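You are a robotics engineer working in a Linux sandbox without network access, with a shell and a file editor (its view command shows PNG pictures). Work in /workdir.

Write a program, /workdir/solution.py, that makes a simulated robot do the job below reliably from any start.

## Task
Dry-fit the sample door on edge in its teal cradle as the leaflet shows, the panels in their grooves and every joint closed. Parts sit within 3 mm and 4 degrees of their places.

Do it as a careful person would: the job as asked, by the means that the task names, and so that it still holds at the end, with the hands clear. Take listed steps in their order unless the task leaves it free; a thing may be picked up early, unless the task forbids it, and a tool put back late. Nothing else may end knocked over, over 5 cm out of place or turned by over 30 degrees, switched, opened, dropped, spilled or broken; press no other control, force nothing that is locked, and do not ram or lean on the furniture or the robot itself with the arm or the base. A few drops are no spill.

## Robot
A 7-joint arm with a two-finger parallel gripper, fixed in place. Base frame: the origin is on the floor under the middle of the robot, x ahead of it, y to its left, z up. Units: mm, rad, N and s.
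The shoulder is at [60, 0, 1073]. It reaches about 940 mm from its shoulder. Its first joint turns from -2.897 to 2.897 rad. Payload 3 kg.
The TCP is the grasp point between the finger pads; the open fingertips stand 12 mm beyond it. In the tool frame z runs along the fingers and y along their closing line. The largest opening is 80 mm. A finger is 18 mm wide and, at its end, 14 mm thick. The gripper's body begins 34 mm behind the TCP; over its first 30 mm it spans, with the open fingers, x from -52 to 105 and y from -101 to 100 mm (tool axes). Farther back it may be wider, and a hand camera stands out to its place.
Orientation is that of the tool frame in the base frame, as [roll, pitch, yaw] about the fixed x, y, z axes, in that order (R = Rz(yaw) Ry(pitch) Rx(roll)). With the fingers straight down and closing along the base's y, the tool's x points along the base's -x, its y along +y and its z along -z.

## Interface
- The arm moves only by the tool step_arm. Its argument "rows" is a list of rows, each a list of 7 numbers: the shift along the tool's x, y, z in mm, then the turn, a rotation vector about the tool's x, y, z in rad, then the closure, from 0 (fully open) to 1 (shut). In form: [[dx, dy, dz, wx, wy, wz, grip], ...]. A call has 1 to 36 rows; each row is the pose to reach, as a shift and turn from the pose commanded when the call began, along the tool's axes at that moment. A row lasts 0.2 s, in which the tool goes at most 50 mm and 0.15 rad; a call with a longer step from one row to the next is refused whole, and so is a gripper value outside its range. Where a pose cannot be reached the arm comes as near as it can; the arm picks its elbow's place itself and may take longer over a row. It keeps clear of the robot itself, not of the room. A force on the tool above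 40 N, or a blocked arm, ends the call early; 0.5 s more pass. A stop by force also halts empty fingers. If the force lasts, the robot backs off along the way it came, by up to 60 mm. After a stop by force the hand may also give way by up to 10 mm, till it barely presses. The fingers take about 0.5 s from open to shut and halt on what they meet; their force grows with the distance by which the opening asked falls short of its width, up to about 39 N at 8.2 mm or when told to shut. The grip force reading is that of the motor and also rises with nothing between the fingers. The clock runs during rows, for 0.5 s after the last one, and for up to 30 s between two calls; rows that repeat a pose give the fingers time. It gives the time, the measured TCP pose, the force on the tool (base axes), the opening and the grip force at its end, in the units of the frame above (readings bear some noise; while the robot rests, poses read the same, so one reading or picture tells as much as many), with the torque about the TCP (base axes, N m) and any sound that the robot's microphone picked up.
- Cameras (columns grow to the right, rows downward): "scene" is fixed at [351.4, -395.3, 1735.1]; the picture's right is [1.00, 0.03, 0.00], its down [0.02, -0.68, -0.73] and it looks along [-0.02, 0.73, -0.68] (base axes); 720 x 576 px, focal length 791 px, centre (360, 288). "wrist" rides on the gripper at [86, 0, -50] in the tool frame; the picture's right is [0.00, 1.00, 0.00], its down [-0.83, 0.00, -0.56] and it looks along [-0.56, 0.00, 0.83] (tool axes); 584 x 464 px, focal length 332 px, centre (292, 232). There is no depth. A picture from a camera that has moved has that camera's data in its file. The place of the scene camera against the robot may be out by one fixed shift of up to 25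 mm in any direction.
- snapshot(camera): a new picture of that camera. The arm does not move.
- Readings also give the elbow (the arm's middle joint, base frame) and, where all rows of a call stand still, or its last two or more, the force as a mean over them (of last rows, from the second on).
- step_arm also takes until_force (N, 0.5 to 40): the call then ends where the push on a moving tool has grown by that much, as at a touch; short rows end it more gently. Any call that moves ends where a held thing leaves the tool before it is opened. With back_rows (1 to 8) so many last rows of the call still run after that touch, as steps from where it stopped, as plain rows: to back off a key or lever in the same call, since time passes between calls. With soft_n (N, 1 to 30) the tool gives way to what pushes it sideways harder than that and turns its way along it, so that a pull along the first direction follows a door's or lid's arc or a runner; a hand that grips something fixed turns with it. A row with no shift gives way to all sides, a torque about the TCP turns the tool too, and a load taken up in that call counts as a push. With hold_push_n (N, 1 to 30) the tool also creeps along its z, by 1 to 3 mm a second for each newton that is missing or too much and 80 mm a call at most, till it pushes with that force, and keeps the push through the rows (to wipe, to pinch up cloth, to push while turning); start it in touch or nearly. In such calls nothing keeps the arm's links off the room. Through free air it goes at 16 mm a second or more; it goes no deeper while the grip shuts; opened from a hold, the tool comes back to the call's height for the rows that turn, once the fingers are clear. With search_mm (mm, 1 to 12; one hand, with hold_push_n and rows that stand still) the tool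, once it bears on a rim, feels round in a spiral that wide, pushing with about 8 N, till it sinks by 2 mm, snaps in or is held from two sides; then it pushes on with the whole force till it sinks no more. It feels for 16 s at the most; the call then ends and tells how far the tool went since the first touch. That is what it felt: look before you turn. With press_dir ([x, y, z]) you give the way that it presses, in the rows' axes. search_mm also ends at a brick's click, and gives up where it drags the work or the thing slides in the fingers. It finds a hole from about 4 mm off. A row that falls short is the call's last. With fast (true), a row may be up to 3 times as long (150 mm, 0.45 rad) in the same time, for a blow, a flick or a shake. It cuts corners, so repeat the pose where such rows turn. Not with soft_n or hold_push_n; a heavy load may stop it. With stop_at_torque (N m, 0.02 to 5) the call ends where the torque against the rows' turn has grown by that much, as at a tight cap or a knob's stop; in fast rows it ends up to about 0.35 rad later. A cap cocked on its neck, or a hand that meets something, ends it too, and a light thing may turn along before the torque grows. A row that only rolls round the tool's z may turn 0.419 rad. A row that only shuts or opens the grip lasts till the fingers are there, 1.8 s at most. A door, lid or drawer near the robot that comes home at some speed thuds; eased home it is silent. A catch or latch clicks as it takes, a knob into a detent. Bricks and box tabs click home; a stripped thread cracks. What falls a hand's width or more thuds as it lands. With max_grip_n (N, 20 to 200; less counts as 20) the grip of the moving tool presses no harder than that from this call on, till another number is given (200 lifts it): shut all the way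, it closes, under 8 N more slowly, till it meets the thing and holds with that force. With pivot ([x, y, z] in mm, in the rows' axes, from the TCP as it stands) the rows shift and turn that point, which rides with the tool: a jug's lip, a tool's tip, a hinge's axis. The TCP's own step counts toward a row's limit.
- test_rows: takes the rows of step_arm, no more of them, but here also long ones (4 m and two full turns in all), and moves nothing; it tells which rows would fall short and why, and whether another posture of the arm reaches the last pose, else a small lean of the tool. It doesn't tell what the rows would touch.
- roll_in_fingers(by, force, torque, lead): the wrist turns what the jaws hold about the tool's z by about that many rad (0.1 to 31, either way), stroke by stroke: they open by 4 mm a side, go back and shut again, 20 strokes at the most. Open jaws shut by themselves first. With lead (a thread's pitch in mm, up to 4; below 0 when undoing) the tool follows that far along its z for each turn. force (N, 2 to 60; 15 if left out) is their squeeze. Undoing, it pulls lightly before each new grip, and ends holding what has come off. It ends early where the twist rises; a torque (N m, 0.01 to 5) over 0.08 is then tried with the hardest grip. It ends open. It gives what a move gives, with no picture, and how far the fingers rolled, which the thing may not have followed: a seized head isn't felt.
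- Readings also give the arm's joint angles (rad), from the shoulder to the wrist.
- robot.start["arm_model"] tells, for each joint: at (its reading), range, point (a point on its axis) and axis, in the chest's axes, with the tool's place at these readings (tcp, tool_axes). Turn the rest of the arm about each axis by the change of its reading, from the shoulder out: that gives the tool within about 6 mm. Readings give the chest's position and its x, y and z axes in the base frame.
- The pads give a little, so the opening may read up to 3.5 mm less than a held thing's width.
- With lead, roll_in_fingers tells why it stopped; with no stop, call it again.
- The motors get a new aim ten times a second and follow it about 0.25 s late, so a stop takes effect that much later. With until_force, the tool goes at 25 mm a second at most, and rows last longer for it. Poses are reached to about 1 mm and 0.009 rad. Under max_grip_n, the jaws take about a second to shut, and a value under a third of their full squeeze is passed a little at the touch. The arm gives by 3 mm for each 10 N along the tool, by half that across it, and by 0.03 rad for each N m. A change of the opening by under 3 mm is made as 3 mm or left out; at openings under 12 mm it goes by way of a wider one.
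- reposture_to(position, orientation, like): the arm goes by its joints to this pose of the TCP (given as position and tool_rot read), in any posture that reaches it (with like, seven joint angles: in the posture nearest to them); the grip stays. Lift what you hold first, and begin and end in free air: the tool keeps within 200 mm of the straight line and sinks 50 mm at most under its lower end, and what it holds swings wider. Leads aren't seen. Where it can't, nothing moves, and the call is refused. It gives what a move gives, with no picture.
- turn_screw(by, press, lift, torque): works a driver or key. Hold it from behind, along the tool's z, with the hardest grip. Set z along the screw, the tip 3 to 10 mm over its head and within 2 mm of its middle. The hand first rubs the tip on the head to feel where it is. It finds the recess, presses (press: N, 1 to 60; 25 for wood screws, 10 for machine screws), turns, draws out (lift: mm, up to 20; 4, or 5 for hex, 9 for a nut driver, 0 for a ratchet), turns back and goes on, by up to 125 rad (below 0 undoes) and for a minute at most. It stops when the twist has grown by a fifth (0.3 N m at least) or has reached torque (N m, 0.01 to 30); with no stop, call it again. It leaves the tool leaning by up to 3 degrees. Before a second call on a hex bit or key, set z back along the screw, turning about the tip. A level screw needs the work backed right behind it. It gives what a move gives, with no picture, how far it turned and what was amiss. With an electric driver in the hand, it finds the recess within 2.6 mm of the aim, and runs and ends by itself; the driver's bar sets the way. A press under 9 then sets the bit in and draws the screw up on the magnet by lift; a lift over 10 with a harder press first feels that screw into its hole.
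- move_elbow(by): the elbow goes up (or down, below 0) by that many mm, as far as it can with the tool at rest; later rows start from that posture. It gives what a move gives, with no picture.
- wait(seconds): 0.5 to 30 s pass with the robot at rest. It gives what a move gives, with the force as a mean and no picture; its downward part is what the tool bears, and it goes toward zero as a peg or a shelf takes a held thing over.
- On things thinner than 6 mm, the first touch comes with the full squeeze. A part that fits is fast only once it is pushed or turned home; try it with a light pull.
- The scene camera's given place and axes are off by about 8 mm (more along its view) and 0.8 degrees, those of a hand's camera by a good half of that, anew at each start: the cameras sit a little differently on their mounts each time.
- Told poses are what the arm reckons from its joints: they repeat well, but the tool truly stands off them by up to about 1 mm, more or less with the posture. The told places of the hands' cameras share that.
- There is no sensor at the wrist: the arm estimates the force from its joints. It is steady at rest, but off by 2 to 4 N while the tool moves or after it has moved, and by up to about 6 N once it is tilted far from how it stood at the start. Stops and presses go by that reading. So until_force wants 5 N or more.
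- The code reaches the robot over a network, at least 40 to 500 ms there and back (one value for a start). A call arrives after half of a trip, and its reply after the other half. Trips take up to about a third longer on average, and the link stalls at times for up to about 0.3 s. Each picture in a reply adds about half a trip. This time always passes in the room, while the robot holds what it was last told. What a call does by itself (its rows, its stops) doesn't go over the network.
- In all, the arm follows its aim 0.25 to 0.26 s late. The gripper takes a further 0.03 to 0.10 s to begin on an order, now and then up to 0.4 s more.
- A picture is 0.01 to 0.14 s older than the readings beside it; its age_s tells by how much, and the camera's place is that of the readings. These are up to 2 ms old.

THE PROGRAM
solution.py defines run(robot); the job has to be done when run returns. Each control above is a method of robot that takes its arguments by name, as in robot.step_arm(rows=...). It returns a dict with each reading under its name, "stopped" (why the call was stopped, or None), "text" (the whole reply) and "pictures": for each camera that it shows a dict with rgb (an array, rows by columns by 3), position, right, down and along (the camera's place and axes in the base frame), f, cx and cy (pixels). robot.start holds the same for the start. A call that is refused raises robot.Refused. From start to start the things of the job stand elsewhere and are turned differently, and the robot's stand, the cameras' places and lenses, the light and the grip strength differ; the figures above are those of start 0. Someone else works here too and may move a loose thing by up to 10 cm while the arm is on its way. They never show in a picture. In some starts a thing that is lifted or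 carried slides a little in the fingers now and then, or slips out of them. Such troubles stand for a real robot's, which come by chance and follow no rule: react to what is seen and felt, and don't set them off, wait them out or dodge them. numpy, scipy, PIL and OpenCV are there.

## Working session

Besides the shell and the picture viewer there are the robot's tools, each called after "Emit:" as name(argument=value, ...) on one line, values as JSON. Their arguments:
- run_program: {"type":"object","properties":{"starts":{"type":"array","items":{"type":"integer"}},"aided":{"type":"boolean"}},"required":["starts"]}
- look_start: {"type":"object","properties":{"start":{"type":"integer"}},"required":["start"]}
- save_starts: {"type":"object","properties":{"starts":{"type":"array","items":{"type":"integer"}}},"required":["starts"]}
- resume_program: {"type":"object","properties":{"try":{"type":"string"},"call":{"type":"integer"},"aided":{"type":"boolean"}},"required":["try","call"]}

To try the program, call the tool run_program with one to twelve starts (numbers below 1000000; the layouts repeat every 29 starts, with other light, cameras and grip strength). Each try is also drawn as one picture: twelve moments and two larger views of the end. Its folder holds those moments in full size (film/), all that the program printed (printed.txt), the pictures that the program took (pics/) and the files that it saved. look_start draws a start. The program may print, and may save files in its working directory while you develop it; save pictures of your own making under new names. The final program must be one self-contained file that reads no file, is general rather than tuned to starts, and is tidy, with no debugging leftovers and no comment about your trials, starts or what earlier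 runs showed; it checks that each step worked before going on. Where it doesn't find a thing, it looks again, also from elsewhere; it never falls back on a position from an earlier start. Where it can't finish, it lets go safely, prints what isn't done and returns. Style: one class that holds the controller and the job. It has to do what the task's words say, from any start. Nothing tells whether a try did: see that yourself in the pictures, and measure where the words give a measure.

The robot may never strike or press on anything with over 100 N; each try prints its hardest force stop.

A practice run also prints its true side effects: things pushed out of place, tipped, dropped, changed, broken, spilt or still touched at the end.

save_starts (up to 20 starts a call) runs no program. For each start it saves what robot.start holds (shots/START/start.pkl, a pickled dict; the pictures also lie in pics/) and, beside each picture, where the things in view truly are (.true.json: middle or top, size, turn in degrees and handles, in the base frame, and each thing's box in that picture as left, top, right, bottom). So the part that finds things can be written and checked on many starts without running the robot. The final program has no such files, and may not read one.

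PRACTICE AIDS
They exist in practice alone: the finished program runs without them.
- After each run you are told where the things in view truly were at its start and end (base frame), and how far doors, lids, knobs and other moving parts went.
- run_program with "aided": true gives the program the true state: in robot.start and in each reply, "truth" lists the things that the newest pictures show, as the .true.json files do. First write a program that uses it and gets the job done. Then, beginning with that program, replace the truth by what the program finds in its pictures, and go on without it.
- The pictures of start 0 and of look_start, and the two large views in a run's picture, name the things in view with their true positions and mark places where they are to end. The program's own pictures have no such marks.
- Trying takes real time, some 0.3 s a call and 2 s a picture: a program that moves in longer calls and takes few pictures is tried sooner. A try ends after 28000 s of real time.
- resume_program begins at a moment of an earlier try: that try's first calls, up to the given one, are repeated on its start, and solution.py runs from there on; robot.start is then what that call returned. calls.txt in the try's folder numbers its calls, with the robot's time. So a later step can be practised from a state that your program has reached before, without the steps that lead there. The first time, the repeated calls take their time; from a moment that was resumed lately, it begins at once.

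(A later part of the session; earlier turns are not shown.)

```bash
cd /workdir/dev; sed -n 331,730p p6_job.py; cat tail.py x_drop.py
```

```text
            views, found = views + [self.look() for spot in SEARCH if self.go_to_look(*spot)], []
            for least in (0.6, 0.52, 0.45):
                found += find_parts(views, fitted + found, last_seen, least, anywhere=True)
        refine(views, found, fitted)
        name_parts(views, found, fitted)
        self.parts = fitted + found
        log("stock", self.parts)

    def survey(self):
        """Looks the whole board over."""
        self.inspect()
        self.take_stock([self.look() for spot in SURVEY if self.go_to_look(*spot)])
        if any(in_door(part) and not part.step for part in self.parts):
            self.inspect()

    def neighbours(self, part):
        """The bodies that may hide this part."""
        return [b for b in self.around(part) if b is not TABLE]

    def check_hold(self):
        """Measures how the part sits in the fingers."""
        view = self.look()
        self.held.pose = true_tool(view) @ self.gripped
        found = fit_in_hand(view, self.held, self.errand.grasp, self.neighbours(self.held))
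        log("hold", found.kind, found.support, to_twist(inv(true_tool(view)) @ found.pose @ inv(self.gripped)), found.pose[:3, 3])
        if found.support > 0.4:
            self.in_hand = inv(true_tool(view)) @ found.pose
        self.held.pose = true_tool(view) @ self.in_hand

    def inspect(self):
        """Measures the door's parts from the front; forgets those that have gone and tells whether all were there."""
        self.set_fingers(80)
        self.go_to_look(*FRONT)
        view = self.look()
        fitted = [part for part in self.parts if in_door(part)]
        for part in fitted:
            height = next(step.pose[2, 3] for step in LEAFLET if step.kind == part.kind)
            part.pose = shift(part.pose[0, 3], 0, height) @ turn(z=180 * (part.pose[0, 0] < 0))
        for part in sorted(fitted, key=lambda part: -part.pose[2, 3]):
            closed = any(other.step is LEAFLET[-1] and other is not part for other in fitted)
            found = fit_in_door(view, part, self.neighbours(part), 0.35 if closed else 0.55)
            part.pose = found.pose
            part.step = next((step for step in LEAFLET if in_place(part, step)), None)
            log("inspect", part.kind, found.support, found.pose[:3, 3], np.degrees(np.arccos(min(1, found.pose[2, 2]))), bool(part.step))
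            if found.support < 0.35:
                self.parts = self.other_parts(part)
        return all(any(part is other for other in self.parts) for part in fitted)

    # ------------------------------------------------------------ picking and placing

    def plan(self, part, grasps, targets=None, extra=(), for_later=False):
        """The cheapest grasp that works where the part is and at one of the target poses, or None.

        `for_later` asks for a target from which the part is easy to take again.
        """
        others = self.around(part) + list(extra)
        obstacles, places = boxes_of(others), np.array([part.pose, *(targets or [])])
        lift = cache(lambda i: max(HOVER, lift_to_clear(part.kind, places[i], others) + 35))
        reachable, awkward = {}, {}

        def access(i, hold, opening, grips):
            tool = places[i] @ hold
            way = way_out(tool, opening, obstacles, boxes_of([body(part.kind, places[i])]) if grips else None)
            if way is None:
                return None
            key = (*np.round(tool[:3, :3].ravel() * 20), *np.round(tool[:3, 3] / 10), way[2] == 1)
            if key not in reachable:
                offsets = [(0, 0, 0), HOVER * way, (0, 0, lift(i) / 2), (0, 0, lift(i))]
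                reachable[key] = self.posture_for([shift(*offset) @ tool for offset in offsets], obstacles)
            return None if reachable[key] is None else SimpleNamespace(pose=places[i], joints=reachable[key], way=way)

        def cost(grasp):
            return grasp.cost + 2 * sum(max(apart(miss, part.pose @ grasp.pose)) < 8 for miss in self.misses)

        for grasp in sorted((grasp for grasp in grasps if points_down(part.pose @ grasp.pose)), key=cost):
            choices = [i for i in np.flatnonzero(points_down(places @ grasp.settled)) if i and not awkward.get(i)]
            start = (choices or targets is None) and access(0, grasp.pose, grasp.opening, grasp.width > 0)
            if start and targets is None:
                return SimpleNamespace(part=part, grasp=grasp, cost=cost(grasp), start=start, end=None)
            for i in choices if start else []:
                end = access(i, grasp.settled, grasp.width + 14, True)
                if end and for_later and i not in awkward:
                    awkward[i] = not self.handy(part, places[i])
                if end and not awkward.get(i):
                    return SimpleNamespace(part=part, grasp=grasp, cost=cost(grasp), start=start, end=end)
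        return None

    def hover(self, plan):
        """Goes close to a part, measures it from there and sets the fingers."""
        part, tool = plan.part, plan.part.pose @ plan.grasp.pose
        self.set_fingers(80)
        self.travel(shift(*HOVER * plan.start.way) @ tool, plan.start.joints)
        sigma, guesses = [2, 2, 0.4, 1, 0.4, 2], [part.pose]
        if not upright(part):
            vertical = np.abs(part.pose[2, :3])
            sigma, guesses = np.r_[3 - 1.5 * vertical, 2 + vertical], [shift(*d * tool[:3, 1]) @ part.pose for d in (0, -7, 7)]
        found = best_fit([self.look()], part.kind, guesses, self.neighbours(part), sigma, (8, 6, 4, 3, 2, 1.5))
        log("hover", part.kind, found.support, to_twist(inv(part.pose) @ found.pose), found.pose[:3, 3])
        self.misses.append(tool)
        if found.support < 0.4:
            raise Mishap(f"the {part.kind} is no longer where it was")
        part.pose = plan.start.pose = found.pose
        self.set_fingers(plan.grasp.opening)

    def pick(self, plan):
        part, grasp = plan.part, plan.grasp
        log("pick", part.kind, grasp.cost, grasp.opening, part.pose[:3, 3], to_twist(grasp.pose), plan.end.pose[:3, 3], apart(grasp.pose, grasp.settled)[1])
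        self.hover(plan)
        goal = part.pose @ grasp.pose @ inv(self.bias)
        self.move(shift(*35 * plan.start.way) @ goal)
        self.move(goal, 4, 10)
        self.set_fingers(0)
        log("gap", self.gap, self.reading["grip_force"], self.reading["force"])
        if not -3.5 < self.gap - grasp.width < 2 + 0.8 * apart(grasp.pose, grasp.settled)[1]:
            raise Mishap(f"the fingers missed the {part.kind}")
        offset = to_twist(inv(self.tool @ self.bias) @ part.pose @ grasp.pose) * [1, 0, 1, 0, 1, 0]
        self.held, self.errand, part.step = part, plan, None
        self.gripped = self.in_hand = from_twist(offset) @ inv(grasp.settled)
        self.held.pose = self.tool @ self.bias @ self.in_hand

    def tool_for(self, pose):
        """The told tool pose that brings the held part to this pose."""
        return pose @ inv(self.in_hand) @ inv(self.bias)

    def lift(self):
        """Lifts the held part free of everything, and makes sure that the pads lie flat on it."""
        self.rise(lift_to_clear(self.held.kind, self.held.pose, self.around(self.held)) + 35, 8)
        log("lifted", self.gap, self.reading["force"])
        if self.gap > self.errand.grasp.width + 2:
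            raise Mishap(f"the {self.held.kind} is askew in the fingers")

    def lower(self, pose):
        """Lines the held part up over a pose and lowers it till it bears on something; gives the height that is left."""
        drop = self.held.pose[2, 3] - pose[2, 3]
        self.glide(self.tool_for(shift(z=drop) @ pose), 4, 12)
        self.glide(self.tool_for(shift(z=-7) @ pose), 2 if drop < 30 else 3.5, 10)
        log("lower", self.held.pose[:3, 3] - pose[:3, 3], self.reading["force"], bool(self.reading["stopped"]))
        return self.held.pose[2, 3] - pose[2, 3]

    def seat(self, pose, entry):
        """Puts the held part down from `entry` mm above; at a groove or slot, it tries a little aside if it stops short.

        A part that stops short all the same, and not by a tenon's length, has shifted in the fingers.
        """
        self.glide(self.tool_for(shift(z=entry + 3) @ pose), 8, 12)
        self.check_hold()
        left, fitting = self.lower(pose), in_door(body(self.held.kind, pose))
        for aside in ((0, 1.5), (0, -1.5), (2, 0), (-2, 0), (0, 3), (0, -3), (0, 0)):
            if left > 3.5 and fitting or left > 22 and self.held.kind == "panel":
                self.rise(12, 5)
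                left = self.lower(shift(*aside) @ pose)
        if 7 < left < 11 and fitting:
            raise Mishap(f"the {self.held.kind} would not go in")
        if left > 33:
            raise Mishap(f"something is in the way of the {self.held.kind}")
        self.held.pose = pose

    def nudge(self, pose):
        """Rights the held part, shifts it along the groove and presses it down."""
        self.check_hold()
        self.glide(self.tool_for(shift(self.held.pose[0, 3] - pose[0, 3], 0, 1.5) @ pose), 2, 10)
        self.lower(pose)

    def release(self, way):
        part, self.held = self.held, None
        top_up(part)
        self.set_fingers(self.errand.grasp.width + 14)
        self.move(shift(*HOVER * way) @ inv(self.frame) @ self.aim, 10)

    def place(self, site):
        """Brings the held part to a site from above and lets go."""
        entry = lift_to_clear(self.held.kind, site.pose, self.around(self.held))
        self.travel(shift(z=entry + 35) @ site.pose @ inv(self.in_hand), site.joints)
        self.check_hold()
        self.seat(site.pose, entry)
        self.release(site.way)

    def transfer(self, plan):
        self.pick(plan)
        self.lift()
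        self.misses.pop()
        self.place(plan.end)

    def let_go(self):
        """Frees the hand after a mishap: what it holds goes back where it came from, or else straight down."""
        if not self.held:
            self.set_fingers(min(self.gap + 14, 80))
            self.rise(60)
            return
        try:
            self.lift()
            self.place(self.errand.start)
        except Mishap:
            if self.held:
                self.lower(shift(z=-self.held.pose[2, 3]) @ self.held.pose)
                self.release(-self.tool[:3, 2])

    # ------------------------------------------------------------ parts that lie

    def plan_parking(self, stile):
        """Plans to put a stile on edge, the right way up, at a free spot."""
        spots = [shift(x, y, 22.5) @ turn(z=yaw + 180 * (stile.pose[0, 0] < 0)) for yaw in (0, 180) for x, y in STILE_SPOTS]
        return self.plan(stile, top_grasps(stile), spots, for_later=True)

    def plan_upending(self, stile):
        """Plans to stand a stile on its end, where the hand can take it by any side."""
        spots = [shift(x, y, 160) @ turn(z=yaw) @ turn(y=end) for (x, y), yaw, end in product(END_SPOTS, range(0, 360, 45), (90, -90))]
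        return self.plan(stile, side_grasps(stile, (0, 25, -25), (64, 58), (0, -10, 10)), spots, for_later=True)

    def plan_rail(self, rail):
        """Plans to stand a rail in the groove: at its place if the fingers have room there, else beside it."""
        step = next(step for step in self.steps_left() + LEAFLET if step.kind == rail.kind)
        spots = [shift(x - step.pose[0, 3]) @ step.pose for x in (55 if step.kind == "mid rail" else step.pose[0, 3], 55, -55)]
        standing = [TABLE] + [part for part in self.parts if in_door(part) and part.kind != "bottom stile" and part is not rail]
        spots = [spot for spot in spots if gap_between([body(rail.kind, spot)], standing) > 10][:1]
        grasps, plans = side_grasps(rail, (40, 30, 48, 20), (45, 50, 40, 55)), []
        for spot, facing in product(spots, (0, 180) if rail.kind == "end rail" else (0,)):
            plan = self.plan(rail, grasps, same_poses(rail.kind, spot @ turn(z=facing)))
            if plan:
                plan.cost += facing / 60
                plans.append(plan)
        return cheapest(plans)

    def plan_stand_up(self, part):
        """Plans the next move towards having a part upright where it is easy to take."""
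        if part.kind == "panel":
            spots = [shift(x, y, 64.5) for x, y in PANEL_STANDS]
            spots = [spot for spot in spots if gap_between([body("panel", spot)], self.other_parts(part)) > 10]
            return self.plan(part, scoops(), [pose for spot in spots for pose in same_poses("panel", spot)])
        return self.plan_rail(part) if "rail" in part.kind else self.plan_parking(part) or self.plan_upending(part)

    def handy(self, part, pose):
        """Whether a part that is put down like this can be taken easily when its turn comes."""
        start, part.pose = part.pose, pose
        if gap_between([part], self.other_parts(part)) < 25:
            plan = None
        elif upright(part):
            plan = self.plan(part, top_grasps(part), extra=FINISHED)
        else:
            plan = self.plan_stand_up(part)
        part.pose = start
        return plan is not None and plan.cost < 5

    def move_aside(self, part):
        """Moves a stile or a lying rail to a free spot; tells whether a way was found."""
        places = product(STILE_SPOTS, [90]) if "stile" in part.kind else product(RAIL_SPOTS, (0, 35, -35))
        spots = [shift(x, y, half[1]) @ turn(z=yaw) @ turn(x=-90) @ inv(frame)
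                 for ((x, y), yaw), (frame, half) in product(places, upper_sides(part))]
        if "stile" in part.kind and upright(part):
            plan = self.plan_parking(part)
        else:
            plan = self.plan(part, moving_grasps(part), spots, for_later=True)
        if plan:
            self.transfer(plan)
        return bool(plan)

    def plan_drag(self, part, good):
        """Plans to drag a lying part under the fingertips to a place nearby where `good()` holds."""
        start, obstacles = part.pose, boxes_of(self.around(part))
        own = boxes_of([body(part.kind, np.eye(4))])
        least = min(clearance(shift(z=3) @ start, own, obstacles)[0], 2.5) - 0.5
        presses = list(islice(filter(None, (self.plan(part, [press]) for press in fingertip_presses(part))), 8))
        moves = sorted(product((25, 50, 90), range(0, 360, 45), (0, 30, -30, 60, -60)), key=lambda m: m[0] + abs(m[2]))
        for distance, heading, yaw in moves if presses and not good() else []:
            step = turn(z=heading)[:3, 0] * distance
            way = np.array([shift(*start[:3, 3] + share * step) @ turn(z=share * yaw) @ shift(*-start[:3, 3]) @ start
                            for share in np.linspace(0, 1, 8)])
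            if not stays_up(start, way[-1]) or clearance(shift(z=3) @ way, own, obstacles).min() < least:
                continue
            plan = next((plan for plan in presses if hand_is_clear(way @ plan.grasp.pose, plan.grasp.opening, obstacles).all()
                         and self.follow(way @ plan.grasp.pose, plan.start.joints) is not None), None)
            part.pose = way[-1]
            worthwhile = plan and good()
            part.pose = start
            if worthwhile:
                plan.target = way[-1]
                return plan
        return None

    def drag(self, plan):
        part, press = plan.part, plan.grasp.pose
        log("drag", part.kind, part.pose[:3, 3], plan.target[:3, 3], apart(part.pose, plan.target), plan.grasp.opening, plan.grasp.cost)
        self.hover(plan)
        self.move(shift(z=12) @ part.pose @ press)
        if not self.glide(shift(z=-8) @ part.pose @ press, 2, 7):
            raise Mishap(f"the fingers missed the {part.kind}")
        depth = (self.tool - part.pose @ press)[2, 3] - 4.5
        self.glide(shift(z=depth) @ part.pose @ press, 2)
        self.glide(shift(z=depth) @ plan.target @ press, 4)
        log("dragged", depth, self.reading["force"], self.reading["stopped"])
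        part.pose = plan.target
        self.misses.pop()
        self.rise(45)
        self.survey()

    def fetch(self, parts):
        """Makes one of these parts easier to grip, by moving it or what is in its way; tells whether that could be done."""
        nearby = [p for p in self.parts if all(p is not part for part in parts) and gap_between([p], parts) < 60]
        free = [part for part in parts + nearby if part.kind != "panel" and not in_door(part)
                and not self.covered(part) and (self.shut_in(part) or not self.handy(part, part.pose))]
        if any(self.move_aside(part) for part in free):
            return True
        for part in free:
            plan = self.plan_drag(part, lambda: self.plan(part, easy_grasps(part)))
            if plan:
                self.drag(plan)
                return True
        return False

    def shut_in(self, part):
        """Whether a loose stile or rail is in the door's way, or the door would leave the arm no easy way to it."""
        if in_door(part) or part.kind == "panel":
            return False
        grasps = [grasp for grasp in moving_grasps(part) if grasp.cost < 7]
        return gap_between([part], FINISHED) < 0 or not self.plan(part, grasps, extra=FINISHED)

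    def covered(self, part):
        others = [p for p in self.parts if p is not part and p.pose[2, 3] > part.pose[2, 3] + 3]
        return bool(others) and gap_between([body(part.kind, shift(z=12) @ part.pose)], others) < -3

    def stand_up(self, parts):
        """Stands one of these parts up, or else works towards that; tells whether anything could be done."""
        plan = cheapest(self.plan_stand_up(part) for part in parts if not self.covered(part))
        if plan:
            self.transfer(plan)
        return bool(plan) or self.fetch(parts)

    # ------------------------------------------------------------ the steps

    def put_in(self, step, part):
        """Brings an upright part to its place from above, if it can be gripped; one that is nearly there first gets a nudge."""
        targets = sorted(same_poses(step.kind, step.pose), key=lambda pose: apart(pose, part.pose)[1])
        offset = np.abs(part.pose - step.pose)[:3, 3]
        part.nudged = not part.nudged and (offset < [7, 15, 3]).all() and apart(part.pose, targets[0])[1] < 10
        plan = self.plan(part, top_grasps(part), targets[:1] if part.nudged else targets)
        if plan and part.nudged:
            self.pick(plan)
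            self.misses.pop()
            self.nudge(plan.end.pose)
            self.release(plan.end.way)
        elif plan:
            self.transfer(plan)
        return bool(plan)

    def advance(self, step):
        """Makes one move towards having this step done; what has fallen over is set up first, while the door is low."""
        if any(self.stand_up([part]) for part in filter(fallen, self.parts)):
            self.survey()
            return
        parts = [part for part in self.parts if part.kind == step.kind and not part.step]
        early = [part for part in self.parts if step is not LEAFLET[0] or gap_between([part], FINISHED) < 0]
        if step is not LEAFLET[-1] and any(self.shut_in(part) and self.fetch([part]) for part in early):
            return
        standing = sorted(filter(upright, parts), key=lambda part: apart(part.pose, step.pose)[0])
        lids = [part for part in self.parts if part.kind == "top stile" and in_door(part)]
        if not parts:
            raise Mishap(f"no {step.kind} is to be seen")
        if lids and step is not LEAFLET[-1]:
            if not self.move_aside(lids[0]):
                raise Mishap("the top stile can't be taken off again")
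        elif not (any(self.put_in(step, part) for part in standing) or self.stand_up(parts)):
            raise Mishap(f"no {step.kind} can be gripped")
        if not self.inspect():
            raise Mishap("a part of the door is not where it was put")

    def work(self):
        """Works through the leaflet; after a mishap it frees the hand and looks everything over before going on."""
        mishaps, upset = 0, False
        for _ in range(MOST_MOVES):
            try:
                if upset:
                    self.let_go()
                if not self.parts:
                    self.find_kit()
                elif upset:
                    self.survey()
                upset = False
                if not self.steps_left() or mishaps > MOST_MISHAPS:
                    break
                log("STEP", self.steps_left()[0].name)
                self.advance(self.steps_left()[0])
            except Mishap as mishap:
                print(f"Mishap: {mishap}.")
                log("MISHAP", mishap)
                mishaps, upset = mishaps + 1, True
        if upset:
            with suppress(Mishap):
                self.let_go()
        left = ", ".join(step.name for step in self.steps_left())
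        print(f"Not done: {left}." if left else "The door is dry-fitted.")
        log("END", left, mishaps)


def run(robot):
    DoorFitter(robot).work()


# ---- development only
import pickle, time, traceback
_T0 = time.time(); _N = [0]
def _fmt(a):
    if isinstance(a, SimpleNamespace): return a.kind[:3] + _fmt(a.pose[:3, 3].round()) + (f"{a.support:.2f}" if hasattr(a, "support") else "")
    if isinstance(a, np.ndarray) and a.shape == (6,): a = a * [1, 1, 1, 57.3, 57.3, 57.3]
    if isinstance(a, (list, tuple, np.ndarray)): return "[" + " ".join(_fmt(x) for x in a) + "]"
    if isinstance(a, (float, np.floating)): return f"{a:.2f}".rstrip("0").rstrip(".") if abs(a) < 1 else f"{a:.1f}".rstrip("0").rstrip(".")
    return str(a)
_LOG = []
def log(*a):
    _LOG.append(f"{_N[0]} " + " ".join(_fmt(x) for x in a))
    if globals().get("VERBOSE"): print(_LOG[-1], flush=True)
class _Rec:
    def __init__(s, robot):
        s.robot, s.Refused, s.start, s.calls = robot, robot.Refused, robot.start, []
    def __getattr__(s, name):
        def call(**k):
            _N[0] += 1
            try: r = getattr(s.robot, name)(**k)
            except s.Refused as e:
                s.calls.append((name, k, str(e))); log("REFUSED", name, str(e)[:200]); raise
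            c = dict(r)
            if c.get("pictures"): c["pictures"] = {n: dict(p, rgb=cv2.imencode(".png", p["rgb"])[1]) for n, p in c["pictures"].items()}
            s.calls.append((name, k, c)); return r
        return call
_run = run
_ch = DoorFitter.check_hold
def _check_hold(self):
    if DEV_SCENE: self.robot.snapshot(camera="scene")
    return _ch(self)
DoorFitter.check_hold = _check_hold
DEV_SCENE = True
import copy, sys
_STATES = {}
def _state(f, where):
    return copy.deepcopy(dict(where=where, frame=f.frame, mount=f.mount, parts=f.parts, held=f.held, errand=f.errand, gripped=f.gripped, in_hand=f.in_hand,
                              leaflet=f.fixtures[2:], tool=f.tool, gap=f.gap, joints=f.joints, aim=f.aim, bias=f.bias, closure=f.closure))
_look = DoorFitter.look
def _looked(self):
    view = _look(self)
    _STATES[_N[0]] = dict(_state(self, sys._getframe(1).f_code.co_name), error=view.error)
    return view
DoorFitter.look = _looked
def run(robot):
    rec = _Rec(robot)
    try: _run(rec)
    except Exception: log(traceback.format_exc())
    finally:
        pickle.dump(dict(start=rec.start, calls=rec.calls, source=_SRC, states=_STATES), open("rec.pkl", "wb"))
        open("log.txt", "w").write("\n".join(_LOG) + "\n")
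        print("calls", _N[0], "real", round(time.time() - _T0), "|", _LOG[-1][-150:])


DEV_SCENE = False
class Dropper(DoorFitter):
    armed = None
    def swing(self, joints, splits=3):
        if self.held and self.held.kind == self.armed and self.rng.random() < (0.6 if apart(forward(self.arm, joints[None])[0][0], self.frame @ self.errand.target)[0] > 260 else 1):
            self.armed = None
            super().swing(self.joints + (joints - self.joints) * self.rng.uniform(0.05, 1))
            part, self.held = self.held, None
            log("DROPPED", part.kind, part.pose[:3, 3])
            self.set_fingers(self.gap + 12)
            part.pose = self.errand.origin
            raise Mishap("dropped")
        super().swing(joints, splits)
    def work(self):
        self.rng = rng = np.random.default_rng(int(abs(self.robot.start["pictures"]["scene"]["f"]) * 1000))
        self.find_kit()
        drops = dict(zip(range(7), rng.random(7) < [0, 0.3, 0.6, 0.6, 0.6, 1, 1]))
        for k, step in enumerate(LEAFLET):
            self.armed = step.kind if drops[k] else None
            for _ in range(5):
                try:
                    if any(p.step is step for p in self.parts): break
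                    log("STEP", step.name)
                    self.advance(step)
                except Mishap as m:
                    log("MISHAP", m)
                    if "to be seen" in str(m) or "gripped" in str(m): break
                    try:
                        self.let_go(); self.survey()
                    except Mishap as m: log("MISHAP2", m)
        log("END")
def _run(robot): Dropper(robot).work()
```

```bash
cd /workdir/dev; (python kinsim.py $(seq 0 14) > k1.txt 2>&1 &) ; (python kinsim.py $(seq 15 28) > k2.txt 2>&1 &); sleep 400; cat k1.txt k2.txt
```

```text
0 13 41 bot0.0 top0.0 end0.8 pan0.0 mid0.0 mid0.0 end2.7 pan0.0 top0.0 
1 18 46 bot0.0 top0.0 end3.3 pan0.0 mid0.8 mid0.0 end2.3 end0.8 end0.0 pan0.0 top0.0 
2 20 50 bot0.0 top0.0 end0.5 pan0.0 mid2.3 mid0.8 mid0.0 end1.8 pan0.0 top0.0 
3 26 44 bot0.0 top0.0 end0.8 pan0.0 mid2.2 mid0.0 end1.5 end2.3 pan0.0 top0.8 
4 15 39 bot0.8 top0.0 end0.8 pan0.0 mid0.0 mid0.0 end4.8 pan0.0 top0.0 
5 23 51 bot0.0 top0.0 end0.8 pan0.0 mid3.3 mid0.8 mid0.0 end2.3 end0.8 pan0.0 top0.0 
6 53 50 bot0.0 top0.0 drag:end[18. 18.  0.]30 end1.0 end0.0 pan0.0 mid0.8 mid0.0 end1.3 pan0.0 top0.0 
7 44 46 bot0.8 top0.0 drag:end[90.  0.  0.]30 SHORT SHORT end1.5 end0.8 pan0.0 mid3.3 mid0.0 end0.8 pan0.0 top0.0 
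8 23 49 bot0.0 top2.1 end0.5 end2.3 pan0.0 mid0.8 mid0.0 end1.5 end2.8 pan0.0 top0.8 
9 30 43 bot0.0 top0.0 end0.5 end0.8 pan0.0 mid0.0 mid0.0 end0.8 pan0.0 top0.0 
10 19 50 bot0.0 top0.0 end0.5 end0.0 pan0.0 mid1.5 mid0.8 mid0.0 end4.7 pan0.0 top0.0 
11 16 36 bot0.4 top0.0 end0.8 pan0.0 mid1.3 mid0.0 end0.8 pan0.0 top0.0 
12 25 51 bot0.0 top0.0 mid1.5 end0.0 end0.0 pan0.0 mid0.8 mid0.0 end3.7 pan0.0 top0.0 
13 41 48 bot0.0 top0.0 end0.8 pan0.0 mid3.8 mid0.0 end3.7 end1.3 pan0.0 top0.0 
14 21 45 bot0.0 top0.0 end0.8 pan0.0 mid0.8 mid0.0 end1.8 end0.0 pan0.0 top0.8 
15 25 52 bot0.0 top0.0 drag:mid[25.  0.  0.]0 end3.2 pan0.0 mid1.3 mid0.8 mid0.0 end0.8 pan0.0 top0.0 
16 28 47 bot0.0 top2.1 end1.3 pan0.0 mid3.2 mid0.8 mid0.0 end2.3 pan0.0 top0.0 
17 20 48 bot0.0 top0.4 end0.0 end0.0 pan0.0 mid0.0 mid0.0 end4.7 end0.0 pan0.0 top0.0 
18 17 45 bot0.0 top0.4 end0.8 pan0.0 mid1.3 mid0.0 end2.3 end0.8 pan0.0 top0.0 
19 52 43 bot0.0 top0.0 end0.0 pan0.0 mid0.8 mid0.0 end5.3 end0.8 pan0.0 top0.0 
20 23 39 bot3.5 top0.8 end9.3 end0.8 pan0.0 mid4.7 mid0.0 end0.8 pan0.0 top0.0 
21 16 43 bot0.0 top0.0 end0.8 pan0.0 mid0.8 mid0.0 end1.5 end0.8 pan0.0 top0.0 
22 13 44 bot0.0 top0.0 end0.8 pan0.0 mid0.8 mid0.0 end0.0 end1.3 pan0.0 top0.0 
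23 17 43 bot0.0 top0.0 end0.8 pan0.0 mid1.0 mid0.0 end1.8 pan0.0 top0.8 
24 71 53 bot0.0 top0.0 mid0.0 end3.3 pan0.0 mid0.8 mid0.0 end5.7 end0.8 pan0.0 top0.0 
25 27 51 bot0.0 top0.0 end3.2 end0.0 pan0.0 mid0.8 mid0.0 end2.5 end2.8 pan0.0 top0.8 
26 47 47 bot0.0 top1.2 end1.8 end1.3 pan0.0 mid0.0 mid0.0 end2.3 pan0.0 top0.8 
27 27 46 bot0.0 top2.1 end1.0 pan0.0 mid0.8 mid0.0 end3.2 end1.3 pan0.0 top0.0 
```

Emit:
run_program(starts=[112,113,114,115,116,117,118,119,120,121,122,123])

```text
start 112: the program ran to its end; ended at 636 s after 343 calls; force stops 0; side effects: none; picture: runs/022_start112/film.png
truly, at the start (base frame, mm): door stile middle [339.0, 361.0, 754.0], turned 128.0 degrees; door stile middle [516.0, 502.0, 754.0], turned -45.0 degrees; end rail middle [157.0, 529.0, 741.0], turned -132.0 degrees; mid rail middle [55.0, 631.0, 741.0], turned 31.0 degrees; end rail middle [345.0, 666.0, 741.0], turned 34.0 degrees; door panel middle [615.0, 163.0, 796.0], turned -45.0 degrees; door panel middle [693.0, 240.0, 796.0], turned -45.0 degrees; door cradle middle [438.0, 424.0, 777.0], turned -45.0 degrees; sample door kit board middle [438.0, 424.0, 743.0], turned -45.0 degrees
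truly, at the end (base frame, mm): door stile middle [439.0, 425.0, 764.0], turned 135.0 degrees; door stile middle [439.0, 425.0, 919.0], turned -45.0 degrees; end rail middle [341.0, 522.0, 842.0], turned -45.0 degrees; mid rail middle [439.0, 425.0, 842.0], turned -45.0 degrees; end rail middle [536.0, 327.0, 842.0], turned 135.0 degrees; door panel middle [487.0, 377.0, 841.0], turned -45.0 degrees; door panel middle [389.0, 474.0, 841.0], turned -45.0 degrees; door cradle middle [438.0, 424.0, 777.0], turned -45.0 degrees; sample door kit board middle [438.0, 424.0, 743.0], turned -45.0 degrees
Mishap: the top stile slipped out of the fingers.
Mishap: the top stile slipped out of the fingers.
Mishap: the end rail slipped out of the fingers.
The door is dry-fitted.
calls 343 real 838 | 343 END  3

start 113: the program ran to its end; ended at 464 s after 239 calls; force stops 0; side effects: none; picture: runs/022_start113/film.png
truly, at the start (base frame, mm): door stile middle [560.0, 104.0, 754.0], turned 104.0 degrees; door stile middle [820.0, 40.0, 754.0], turned -90.0 degrees; end rail middle [623.0, 198.0, 741.0], turned 171.0 degrees; mid rail middle [553.0, 380.0, 741.0], turned 111.0 degrees; end rail middle [860.0, 303.0, 741.0], turned 118.0 degrees; door panel middle [650.0, -270.0, 796.0], turned -90.0 degrees; door panel middle [760.0, -270.0, 796.0], turned -90.0 degrees; door cradle middle [710.0, 40.0, 777.0], turned -90.0 degrees
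truly, at the end (base frame, mm): door stile middle [710.0, 40.0, 764.0], turned 90.0 degrees; door stile middle [711.0, 40.0, 919.0], turned -90.0 degrees; end rail middle [710.0, -98.0, 842.0], turned 90.0 degrees; mid rail middle [710.0, 40.0, 842.0], turned -90.0 degrees; end rail middle [711.0, 178.0, 842.0], turned -90.0 degrees; door panel middle [710.0, -28.0, 841.0], turned -90.0 degrees; door panel middle [710.0, 109.0, 841.0], turned -90.0 degrees; door cradle middle [710.0, 40.0, 777.0], turned -90.0 degrees; sample door kit board middle [710.0, 40.0, 743.0], turned -90.0 degrees
The door is dry-fitted.
calls 239 real 679 | 239 END  0

start 114: the program ran to its end; ended at 465 s after 268 calls; force stops 0; side effects: none; picture: runs/022_start114/film.png
truly, at the start (base frame, mm): door stile middle [292.0, 378.0, 754.0], turned -25.0 degrees; door stile middle [481.0, 537.0, 754.0], turned -45.0 degrees; end rail middle [284.0, 770.0, 741.0], turned 76.0 degrees; mid rail middle [74.0, 629.0, 741.0], turned 41.0 degrees; end rail middle [112.0, 517.0, 740.0], turned 149.0 degrees; door panel middle [580.0, 198.0, 796.0], turned -45.0 degrees; door panel middle [658.0, 276.0, 796.0], turned -45.0 degrees; door cradle middle [403.0, 460.0, 777.0], turned -45.0 degrees; sample door kit board middle [403.0, 460.0, 743.0], turned -45.0 degrees; sample door leaflet middle [582.0, 649.0, 853.0], turned -45.0 degrees
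truly, at the end (base frame, mm): door stile middle [403.0, 459.0, 764.0], turned -45.0 degrees; door stile middle [402.0, 461.0, 919.0], turned -45.0 degrees; end rail middle [500.0, 362.0, 842.0], turned 135.0 degrees; mid rail middle [401.0, 461.0, 842.0], turned 135.0 degrees; end rail middle [305.0, 557.0, 842.0], turned -45.0 degrees; door panel middle [450.0, 412.0, 841.0], turned -45.0 degrees; door panel middle [353.0, 509.0, 841.0], turned -45.0 degrees; door cradle middle [403.0, 460.0, 777.0], turned -45.0 degrees; sample door kit board middle [403.0, 460.0, 743.0], turned -45.0 degrees
The door is dry-fitted.
calls 268 real 714 | 268 END  0

start 115: the program ran to its end; ended at 490 s after 244 calls; force stops 0; side effects: none; picture: runs/022_start115/film.png
truly, at the start (base frame, mm): door stile middle [238.0, 410.0, 754.0], turned -58.0 degrees; door stile middle [481.0, 537.0, 754.0], turned -45.0 degrees; end rail middle [309.0, 754.0, 741.0], turned 166.0 degrees; mid rail middle [49.0, 635.0, 741.0], turned -154.0 degrees; end rail middle [174.0, 599.0, 753.0], turned 68.0 degrees; door panel middle [580.0, 198.0, 796.0], turned -45.0 degrees; door panel middle [658.0, 276.0, 796.0], turned -45.0 degrees; door cradle middle [403.0, 460.0, 777.0], turned -45.0 degrees; sample door kit board middle [403.0, 460.0, 743.0], turned -45.0 degrees; sample door leaflet middle [587.0, 643.0, 853.0], turned -45.0 degrees
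truly, at the end (base frame, mm): door stile middle [403.0, 460.0, 764.0], turned -45.0 degrees; door stile middle [403.0, 460.0, 919.0], turned -45.0 degrees; end rail middle [500.0, 362.0, 842.0], turned 135.0 degrees; mid rail middle [402.0, 460.0, 842.0], turned 135.0 degrees; end rail middle [305.0, 557.0, 842.0], turned -45.0 degrees; door panel middle [450.0, 412.0, 841.0], turned -45.0 degrees; door panel middle [354.0, 509.0, 841.0], turned -45.0 degrees; door cradle middle [403.0, 460.0, 777.0], turned -45.0 degrees; sample door kit board middle [403.0, 460.0, 743.0], turned -45.0 degrees
The door is dry-fitted.
calls 244 real 664 | 244 END  0

start 116: the program ran to its end; ended at 423 s after 219 calls; force stops 0; side effects: none; picture: runs/022_start116/film.png
truly, at the start (base frame, mm): door stile middle [329.0, 456.0, 754.0], turned -45.0 degrees; door stile middle [481.0, 608.0, 754.0], turned -45.0 degrees; end rail middle [82.0, 802.0, 741.0], turned -57.0 degrees; mid rail middle [143.0, 577.0, 741.0], turned -55.0 degrees; end rail middle [104.0, 654.0, 741.0], turned 74.0 degrees; door panel middle [580.0, 269.0, 796.0], turned -45.0 degrees; door panel middle [658.0, 346.0, 796.0], turned -45.0 degrees
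truly, at the end (base frame, mm): door stile middle [403.0, 531.0, 764.0], turned -45.0 degrees; door stile middle [404.0, 530.0, 919.0], turned -45.0 degrees; end rail middle [501.0, 433.0, 842.0], turned 135.0 degrees; mid rail middle [403.0, 531.0, 842.0], turned -45.0 degrees; end rail middle [306.0, 628.0, 842.0], turned -45.0 degrees; door panel middle [451.0, 483.0, 841.0], turned -45.0 degrees; door panel middle [354.0, 580.0, 841.0], turned -45.0 degrees; door cradle middle [403.0, 530.0, 777.0], turned -45.0 degrees; sample door kit board middle [403.0, 530.0, 743.0], turned -45.0 degrees
The door is dry-fitted.
calls 219 real 594 | 219 END  0

start 117: the program ran to its end; ended at 529 s after 278 calls; force stops 0; side effects: none; picture: runs/022_start117/film.png
truly, at the start (base frame, mm): door stile middle [363.0, 453.0, 754.0], turned -41.0 degrees; door stile middle [516.0, 643.0, 754.0], turned -45.0 degrees; end rail middle [169.0, 671.0, 741.0], turned 48.0 degrees; mid rail middle [229.0, 613.0, 741.0], turned -54.0 degrees; end rail middle [228.0, 782.0, 741.0], turned 44.0 degrees; door panel middle [615.0, 304.0, 796.0], turned -45.0 degrees; door panel middle [693.0, 382.0, 796.0], turned -45.0 degrees
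truly, at the end (base frame, mm): door stile middle [439.0, 566.0, 764.0], turned -45.0 degrees; door stile middle [439.0, 565.0, 919.0], turned -45.0 degrees; end rail middle [341.0, 663.0, 842.0], turned -45.0 degrees; mid rail middle [438.0, 566.0, 842.0], turned 136.0 degrees; end rail middle [536.0, 468.0, 842.0], turned 135.0 degrees; door panel middle [389.0, 615.0, 841.0], turned -45.0 degrees; door panel middle [486.0, 518.0, 841.0], turned -45.0 degrees; door cradle middle [438.0, 566.0, 777.0], turned -45.0 degrees; sample door kit board middle [438.0, 566.0, 743.0], turned -45.0 degrees
Mishap: the mid rail is no longer where it was.
The door is dry-fitted.
calls 278 real 702 | 278 END  1

start 118: the program ran to its end; ended at 448 s after 243 calls; force stops 0; side effects: none; picture: runs/022_start118/film.png
truly, at the start (base frame, mm): door stile middle [489.0, 258.0, 754.0], turned 93.0 degrees; door stile middle [720.0, 190.0, 754.0], turned -90.0 degrees; end rail middle [446.0, 531.0, 741.0], turned -76.0 degrees; mid rail middle [688.0, 518.0, 741.0], turned 77.0 degrees; end rail middle [525.0, 622.0, 741.0], turned -49.0 degrees; door panel middle [550.0, -120.0, 796.0], turned -90.0 degrees; door panel middle [660.0, -120.0, 796.0], turned -90.0 degrees; door cradle middle [610.0, 190.0, 777.0], turned -90.0 degrees; sample door kit board middle [610.0, 190.0, 743.0], turned -90.0 degrees
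truly, at the end (base frame, mm): door stile middle [610.0, 190.0, 764.0], turned 90.0 degrees; door stile middle [610.0, 190.0, 919.0], turned -90.0 degrees; end rail middle [610.0, 328.0, 842.0], turned -90.0 degrees; mid rail middle [610.0, 190.0, 842.0], turned 90.0 degrees; end rail middle [610.0, 53.0, 842.0], turned 90.0 degrees; door panel middle [610.0, 121.0, 841.0], turned -90.0 degrees; door panel middle [610.0, 259.0, 841.0], turned -90.0 degrees; door cradle middle [610.0, 190.0, 777.0], turned -90.0 degrees; sample door kit board middle [610.0, 190.0, 743.0], turned -90.0 degrees
The door is dry-fitted.
calls 243 real 625 | 243 END  0

start 119: the program ran to its end; ended at 429 s after 252 calls; force stops 0; side effects: none; picture: runs/022_start119/film.png
truly, at the start (base frame, mm): door stile middle [358.0, -380.0, 754.0], turned 45.0 degrees; door stile middle [537.0, -481.0, 754.0], turned -135.0 degrees; end rail middle [677.0, -322.0, 743.0], turned 80.0 degrees; mid rail middle [501.0, -101.0, 735.0], turned -6.0 degrees; end rail middle [778.0, -279.0, 741.0], turned -173.0 degrees; door panel middle [198.0, -580.0, 796.0], turned -135.0 degrees; door panel middle [276.0, -658.0, 796.0], turned -135.0 degrees
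truly, at the end (base frame, mm): door stile middle [459.0, -404.0, 764.0], turned 45.0 degrees; door stile middle [459.0, -404.0, 919.0], turned -135.0 degrees; end rail middle [362.0, -501.0, 842.0], turned 46.0 degrees; mid rail middle [460.0, -403.0, 842.0], turned -135.0 degrees; end rail middle [557.0, -306.0, 842.0], turned -135.0 degrees; door panel middle [411.0, -452.0, 841.0], turned -135.0 degrees; door panel middle [509.0, -354.0, 841.0], turned -135.0 degrees; door cradle middle [460.0, -403.0, 777.0], turned -135.0 degrees; sample door kit board middle [460.0, -403.0, 743.0], turned -135.0 degrees
The door is dry-fitted.
calls 252 real 612 | 252 END  0

start 120: the program ran to its end; ended at 403 s after 233 calls; force stops 0; side effects: none; picture: runs/022_start120/film.png
truly, at the start (base frame, mm): door stile middle [187.0, 527.0, 754.0], turned -45.0 degrees; door stile middle [339.0, 679.0, 754.0], turned -45.0 degrees; end rail middle [-6.0, 699.0, 741.0], turned -114.0 degrees; mid rail middle [-81.0, 734.0, 741.0], turned -33.0 degrees; end rail middle [103.0, 517.0, 738.0], turned -114.0 degrees; door panel middle [438.0, 339.0, 796.0], turned -45.0 degrees; door panel middle [516.0, 417.0, 796.0], turned -45.0 degrees
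truly, at the end (base frame, mm): door stile middle [262.0, 601.0, 764.0], turned -45.0 degrees; door stile middle [262.0, 601.0, 919.0], turned -45.0 degrees; end rail middle [359.0, 504.0, 842.0], turned 136.0 degrees; mid rail middle [261.0, 602.0, 842.0], turned -45.0 degrees; end rail middle [164.0, 698.0, 842.0], turned -45.0 degrees; door panel middle [309.0, 554.0, 841.0], turned -45.0 degrees; door panel middle [213.0, 650.0, 841.0], turned -45.0 degrees; door cradle middle [262.0, 601.0, 777.0], turned -45.0 degrees; sample door kit board middle [262.0, 601.0, 743.0], turned -45.0 degrees
The door is dry-fitted.
calls 233 real 589 | 233 END  0

start 121: the program ran to its end; ended at 485 s after 268 calls; force stops 0; side effects: none; picture: runs/022_start121/film.png
truly, at the start (base frame, mm): door stile middle [478.0, 198.0, 754.0], turned 111.0 degrees; door stile middle [720.0, 190.0, 754.0], turned -90.0 degrees; end rail middle [451.0, 487.0, 741.0], turned -127.0 degrees; mid rail middle [604.0, 567.0, 741.0], turned 179.0 degrees; end rail middle [673.0, 433.0, 753.0], turned -78.0 degrees; door panel middle [550.0, -120.0, 796.0], turned -90.0 degrees; door panel middle [660.0, -120.0, 796.0], turned -90.0 degrees; door cradle middle [610.0, 190.0, 777.0], turned -90.0 degrees; sample door kit board middle [610.0, 190.0, 743.0], turned -90.0 degrees
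truly, at the end (base frame, mm): door stile middle [610.0, 191.0, 764.0], turned 90.0 degrees; door stile middle [610.0, 189.0, 919.0], turned -90.0 degrees; end rail middle [610.0, 328.0, 842.0], turned -90.0 degrees; mid rail middle [610.0, 191.0, 842.0], turned -90.0 degrees; end rail middle [610.0, 53.0, 842.0], turned 91.0 degrees; door panel middle [610.0, 122.0, 841.0], turned -90.0 degrees; door panel middle [610.0, 260.0, 841.0], turned -90.0 degrees; door cradle middle [610.0, 190.0, 777.0], turned -90.0 degrees; sample door kit board middle [610.0, 190.0, 743.0], turned -90.0 degrees
The door is dry-fitted.
calls 268 real 648 | 268 END  0

start 122: the program ran to its end; ended at 666 s after 293 calls; force stops 0; side effects: none; picture: runs/022_start122/film.png
truly, at the start (base frame, mm): door stile middle [359.0, 355.0, 754.0], turned -46.0 degrees; door stile middle [481.0, 608.0, 754.0], turned -45.0 degrees; end rail middle [180.0, 541.0, 741.0], turned -65.0 degrees; mid rail middle [121.0, 637.0, 741.0], turned -163.0 degrees; end rail middle [284.0, 828.0, 741.0], turned -95.0 degrees; door panel middle [580.0, 269.0, 796.0], turned -45.0 degrees; door panel middle [658.0, 346.0, 796.0], turned -45.0 degrees; door cradle middle [403.0, 530.0, 777.0], turned -45.0 degrees
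truly, at the end (base frame, mm): door stile middle [403.0, 531.0, 764.0], turned -45.0 degrees; door stile middle [404.0, 530.0, 919.0], turned -45.0 degrees; end rail middle [305.0, 628.0, 842.0], turned -45.0 degrees; mid rail middle [403.0, 531.0, 842.0], turned 135.0 degrees; end rail middle [500.0, 434.0, 842.0], turned 134.0 degrees; door panel middle [451.0, 482.0, 841.0], turned -45.0 degrees; door panel middle [353.0, 580.0, 841.0], turned -45.0 degrees; door cradle middle [403.0, 530.0, 777.0], turned -45.0 degrees; sample door kit board middle [403.0, 530.0, 743.0], turned -45.0 degrees
The door is dry-fitted.
calls 293 real 858 | 293 END  0

start 123: the program ran to its end; ended at 533 s after 264 calls; force stops 0; side effects: none; picture: runs/022_start123/film.png
truly, at the start (base frame, mm): door stile middle [505.0, 240.0, 754.0], turned -90.0 degrees; door stile middle [720.0, 240.0, 754.0], turned -90.0 degrees; end rail middle [728.0, 530.0, 741.0], turned 177.0 degrees; mid rail middle [486.0, 503.0, 741.0], turned -176.0 degrees; end rail middle [429.0, 264.0, 736.0], turned -141.0 degrees; door panel middle [550.0, -70.0, 796.0], turned -90.0 degrees; door panel middle [660.0, -70.0, 796.0], turned -90.0 degrees
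truly, at the end (base frame, mm): door stile middle [610.0, 241.0, 764.0], turned -90.0 degrees; door stile middle [610.0, 239.0, 919.0], turned -90.0 degrees; end rail middle [610.0, 103.0, 842.0], turned 91.0 degrees; mid rail middle [610.0, 241.0, 842.0], turned 90.0 degrees; end rail middle [610.0, 378.0, 842.0], turned -90.0 degrees; door panel middle [610.0, 173.0, 841.0], turned -90.0 degrees; door panel middle [610.0, 310.0, 841.0], turned -90.0 degrees; door cradle middle [610.0, 240.0, 777.0], turned -90.0 degrees; sample door kit board middle [610.0, 240.0, 743.0], turned -90.0 degrees
The door is dry-fitted.
calls 264 real 718 | 264 END  0
```

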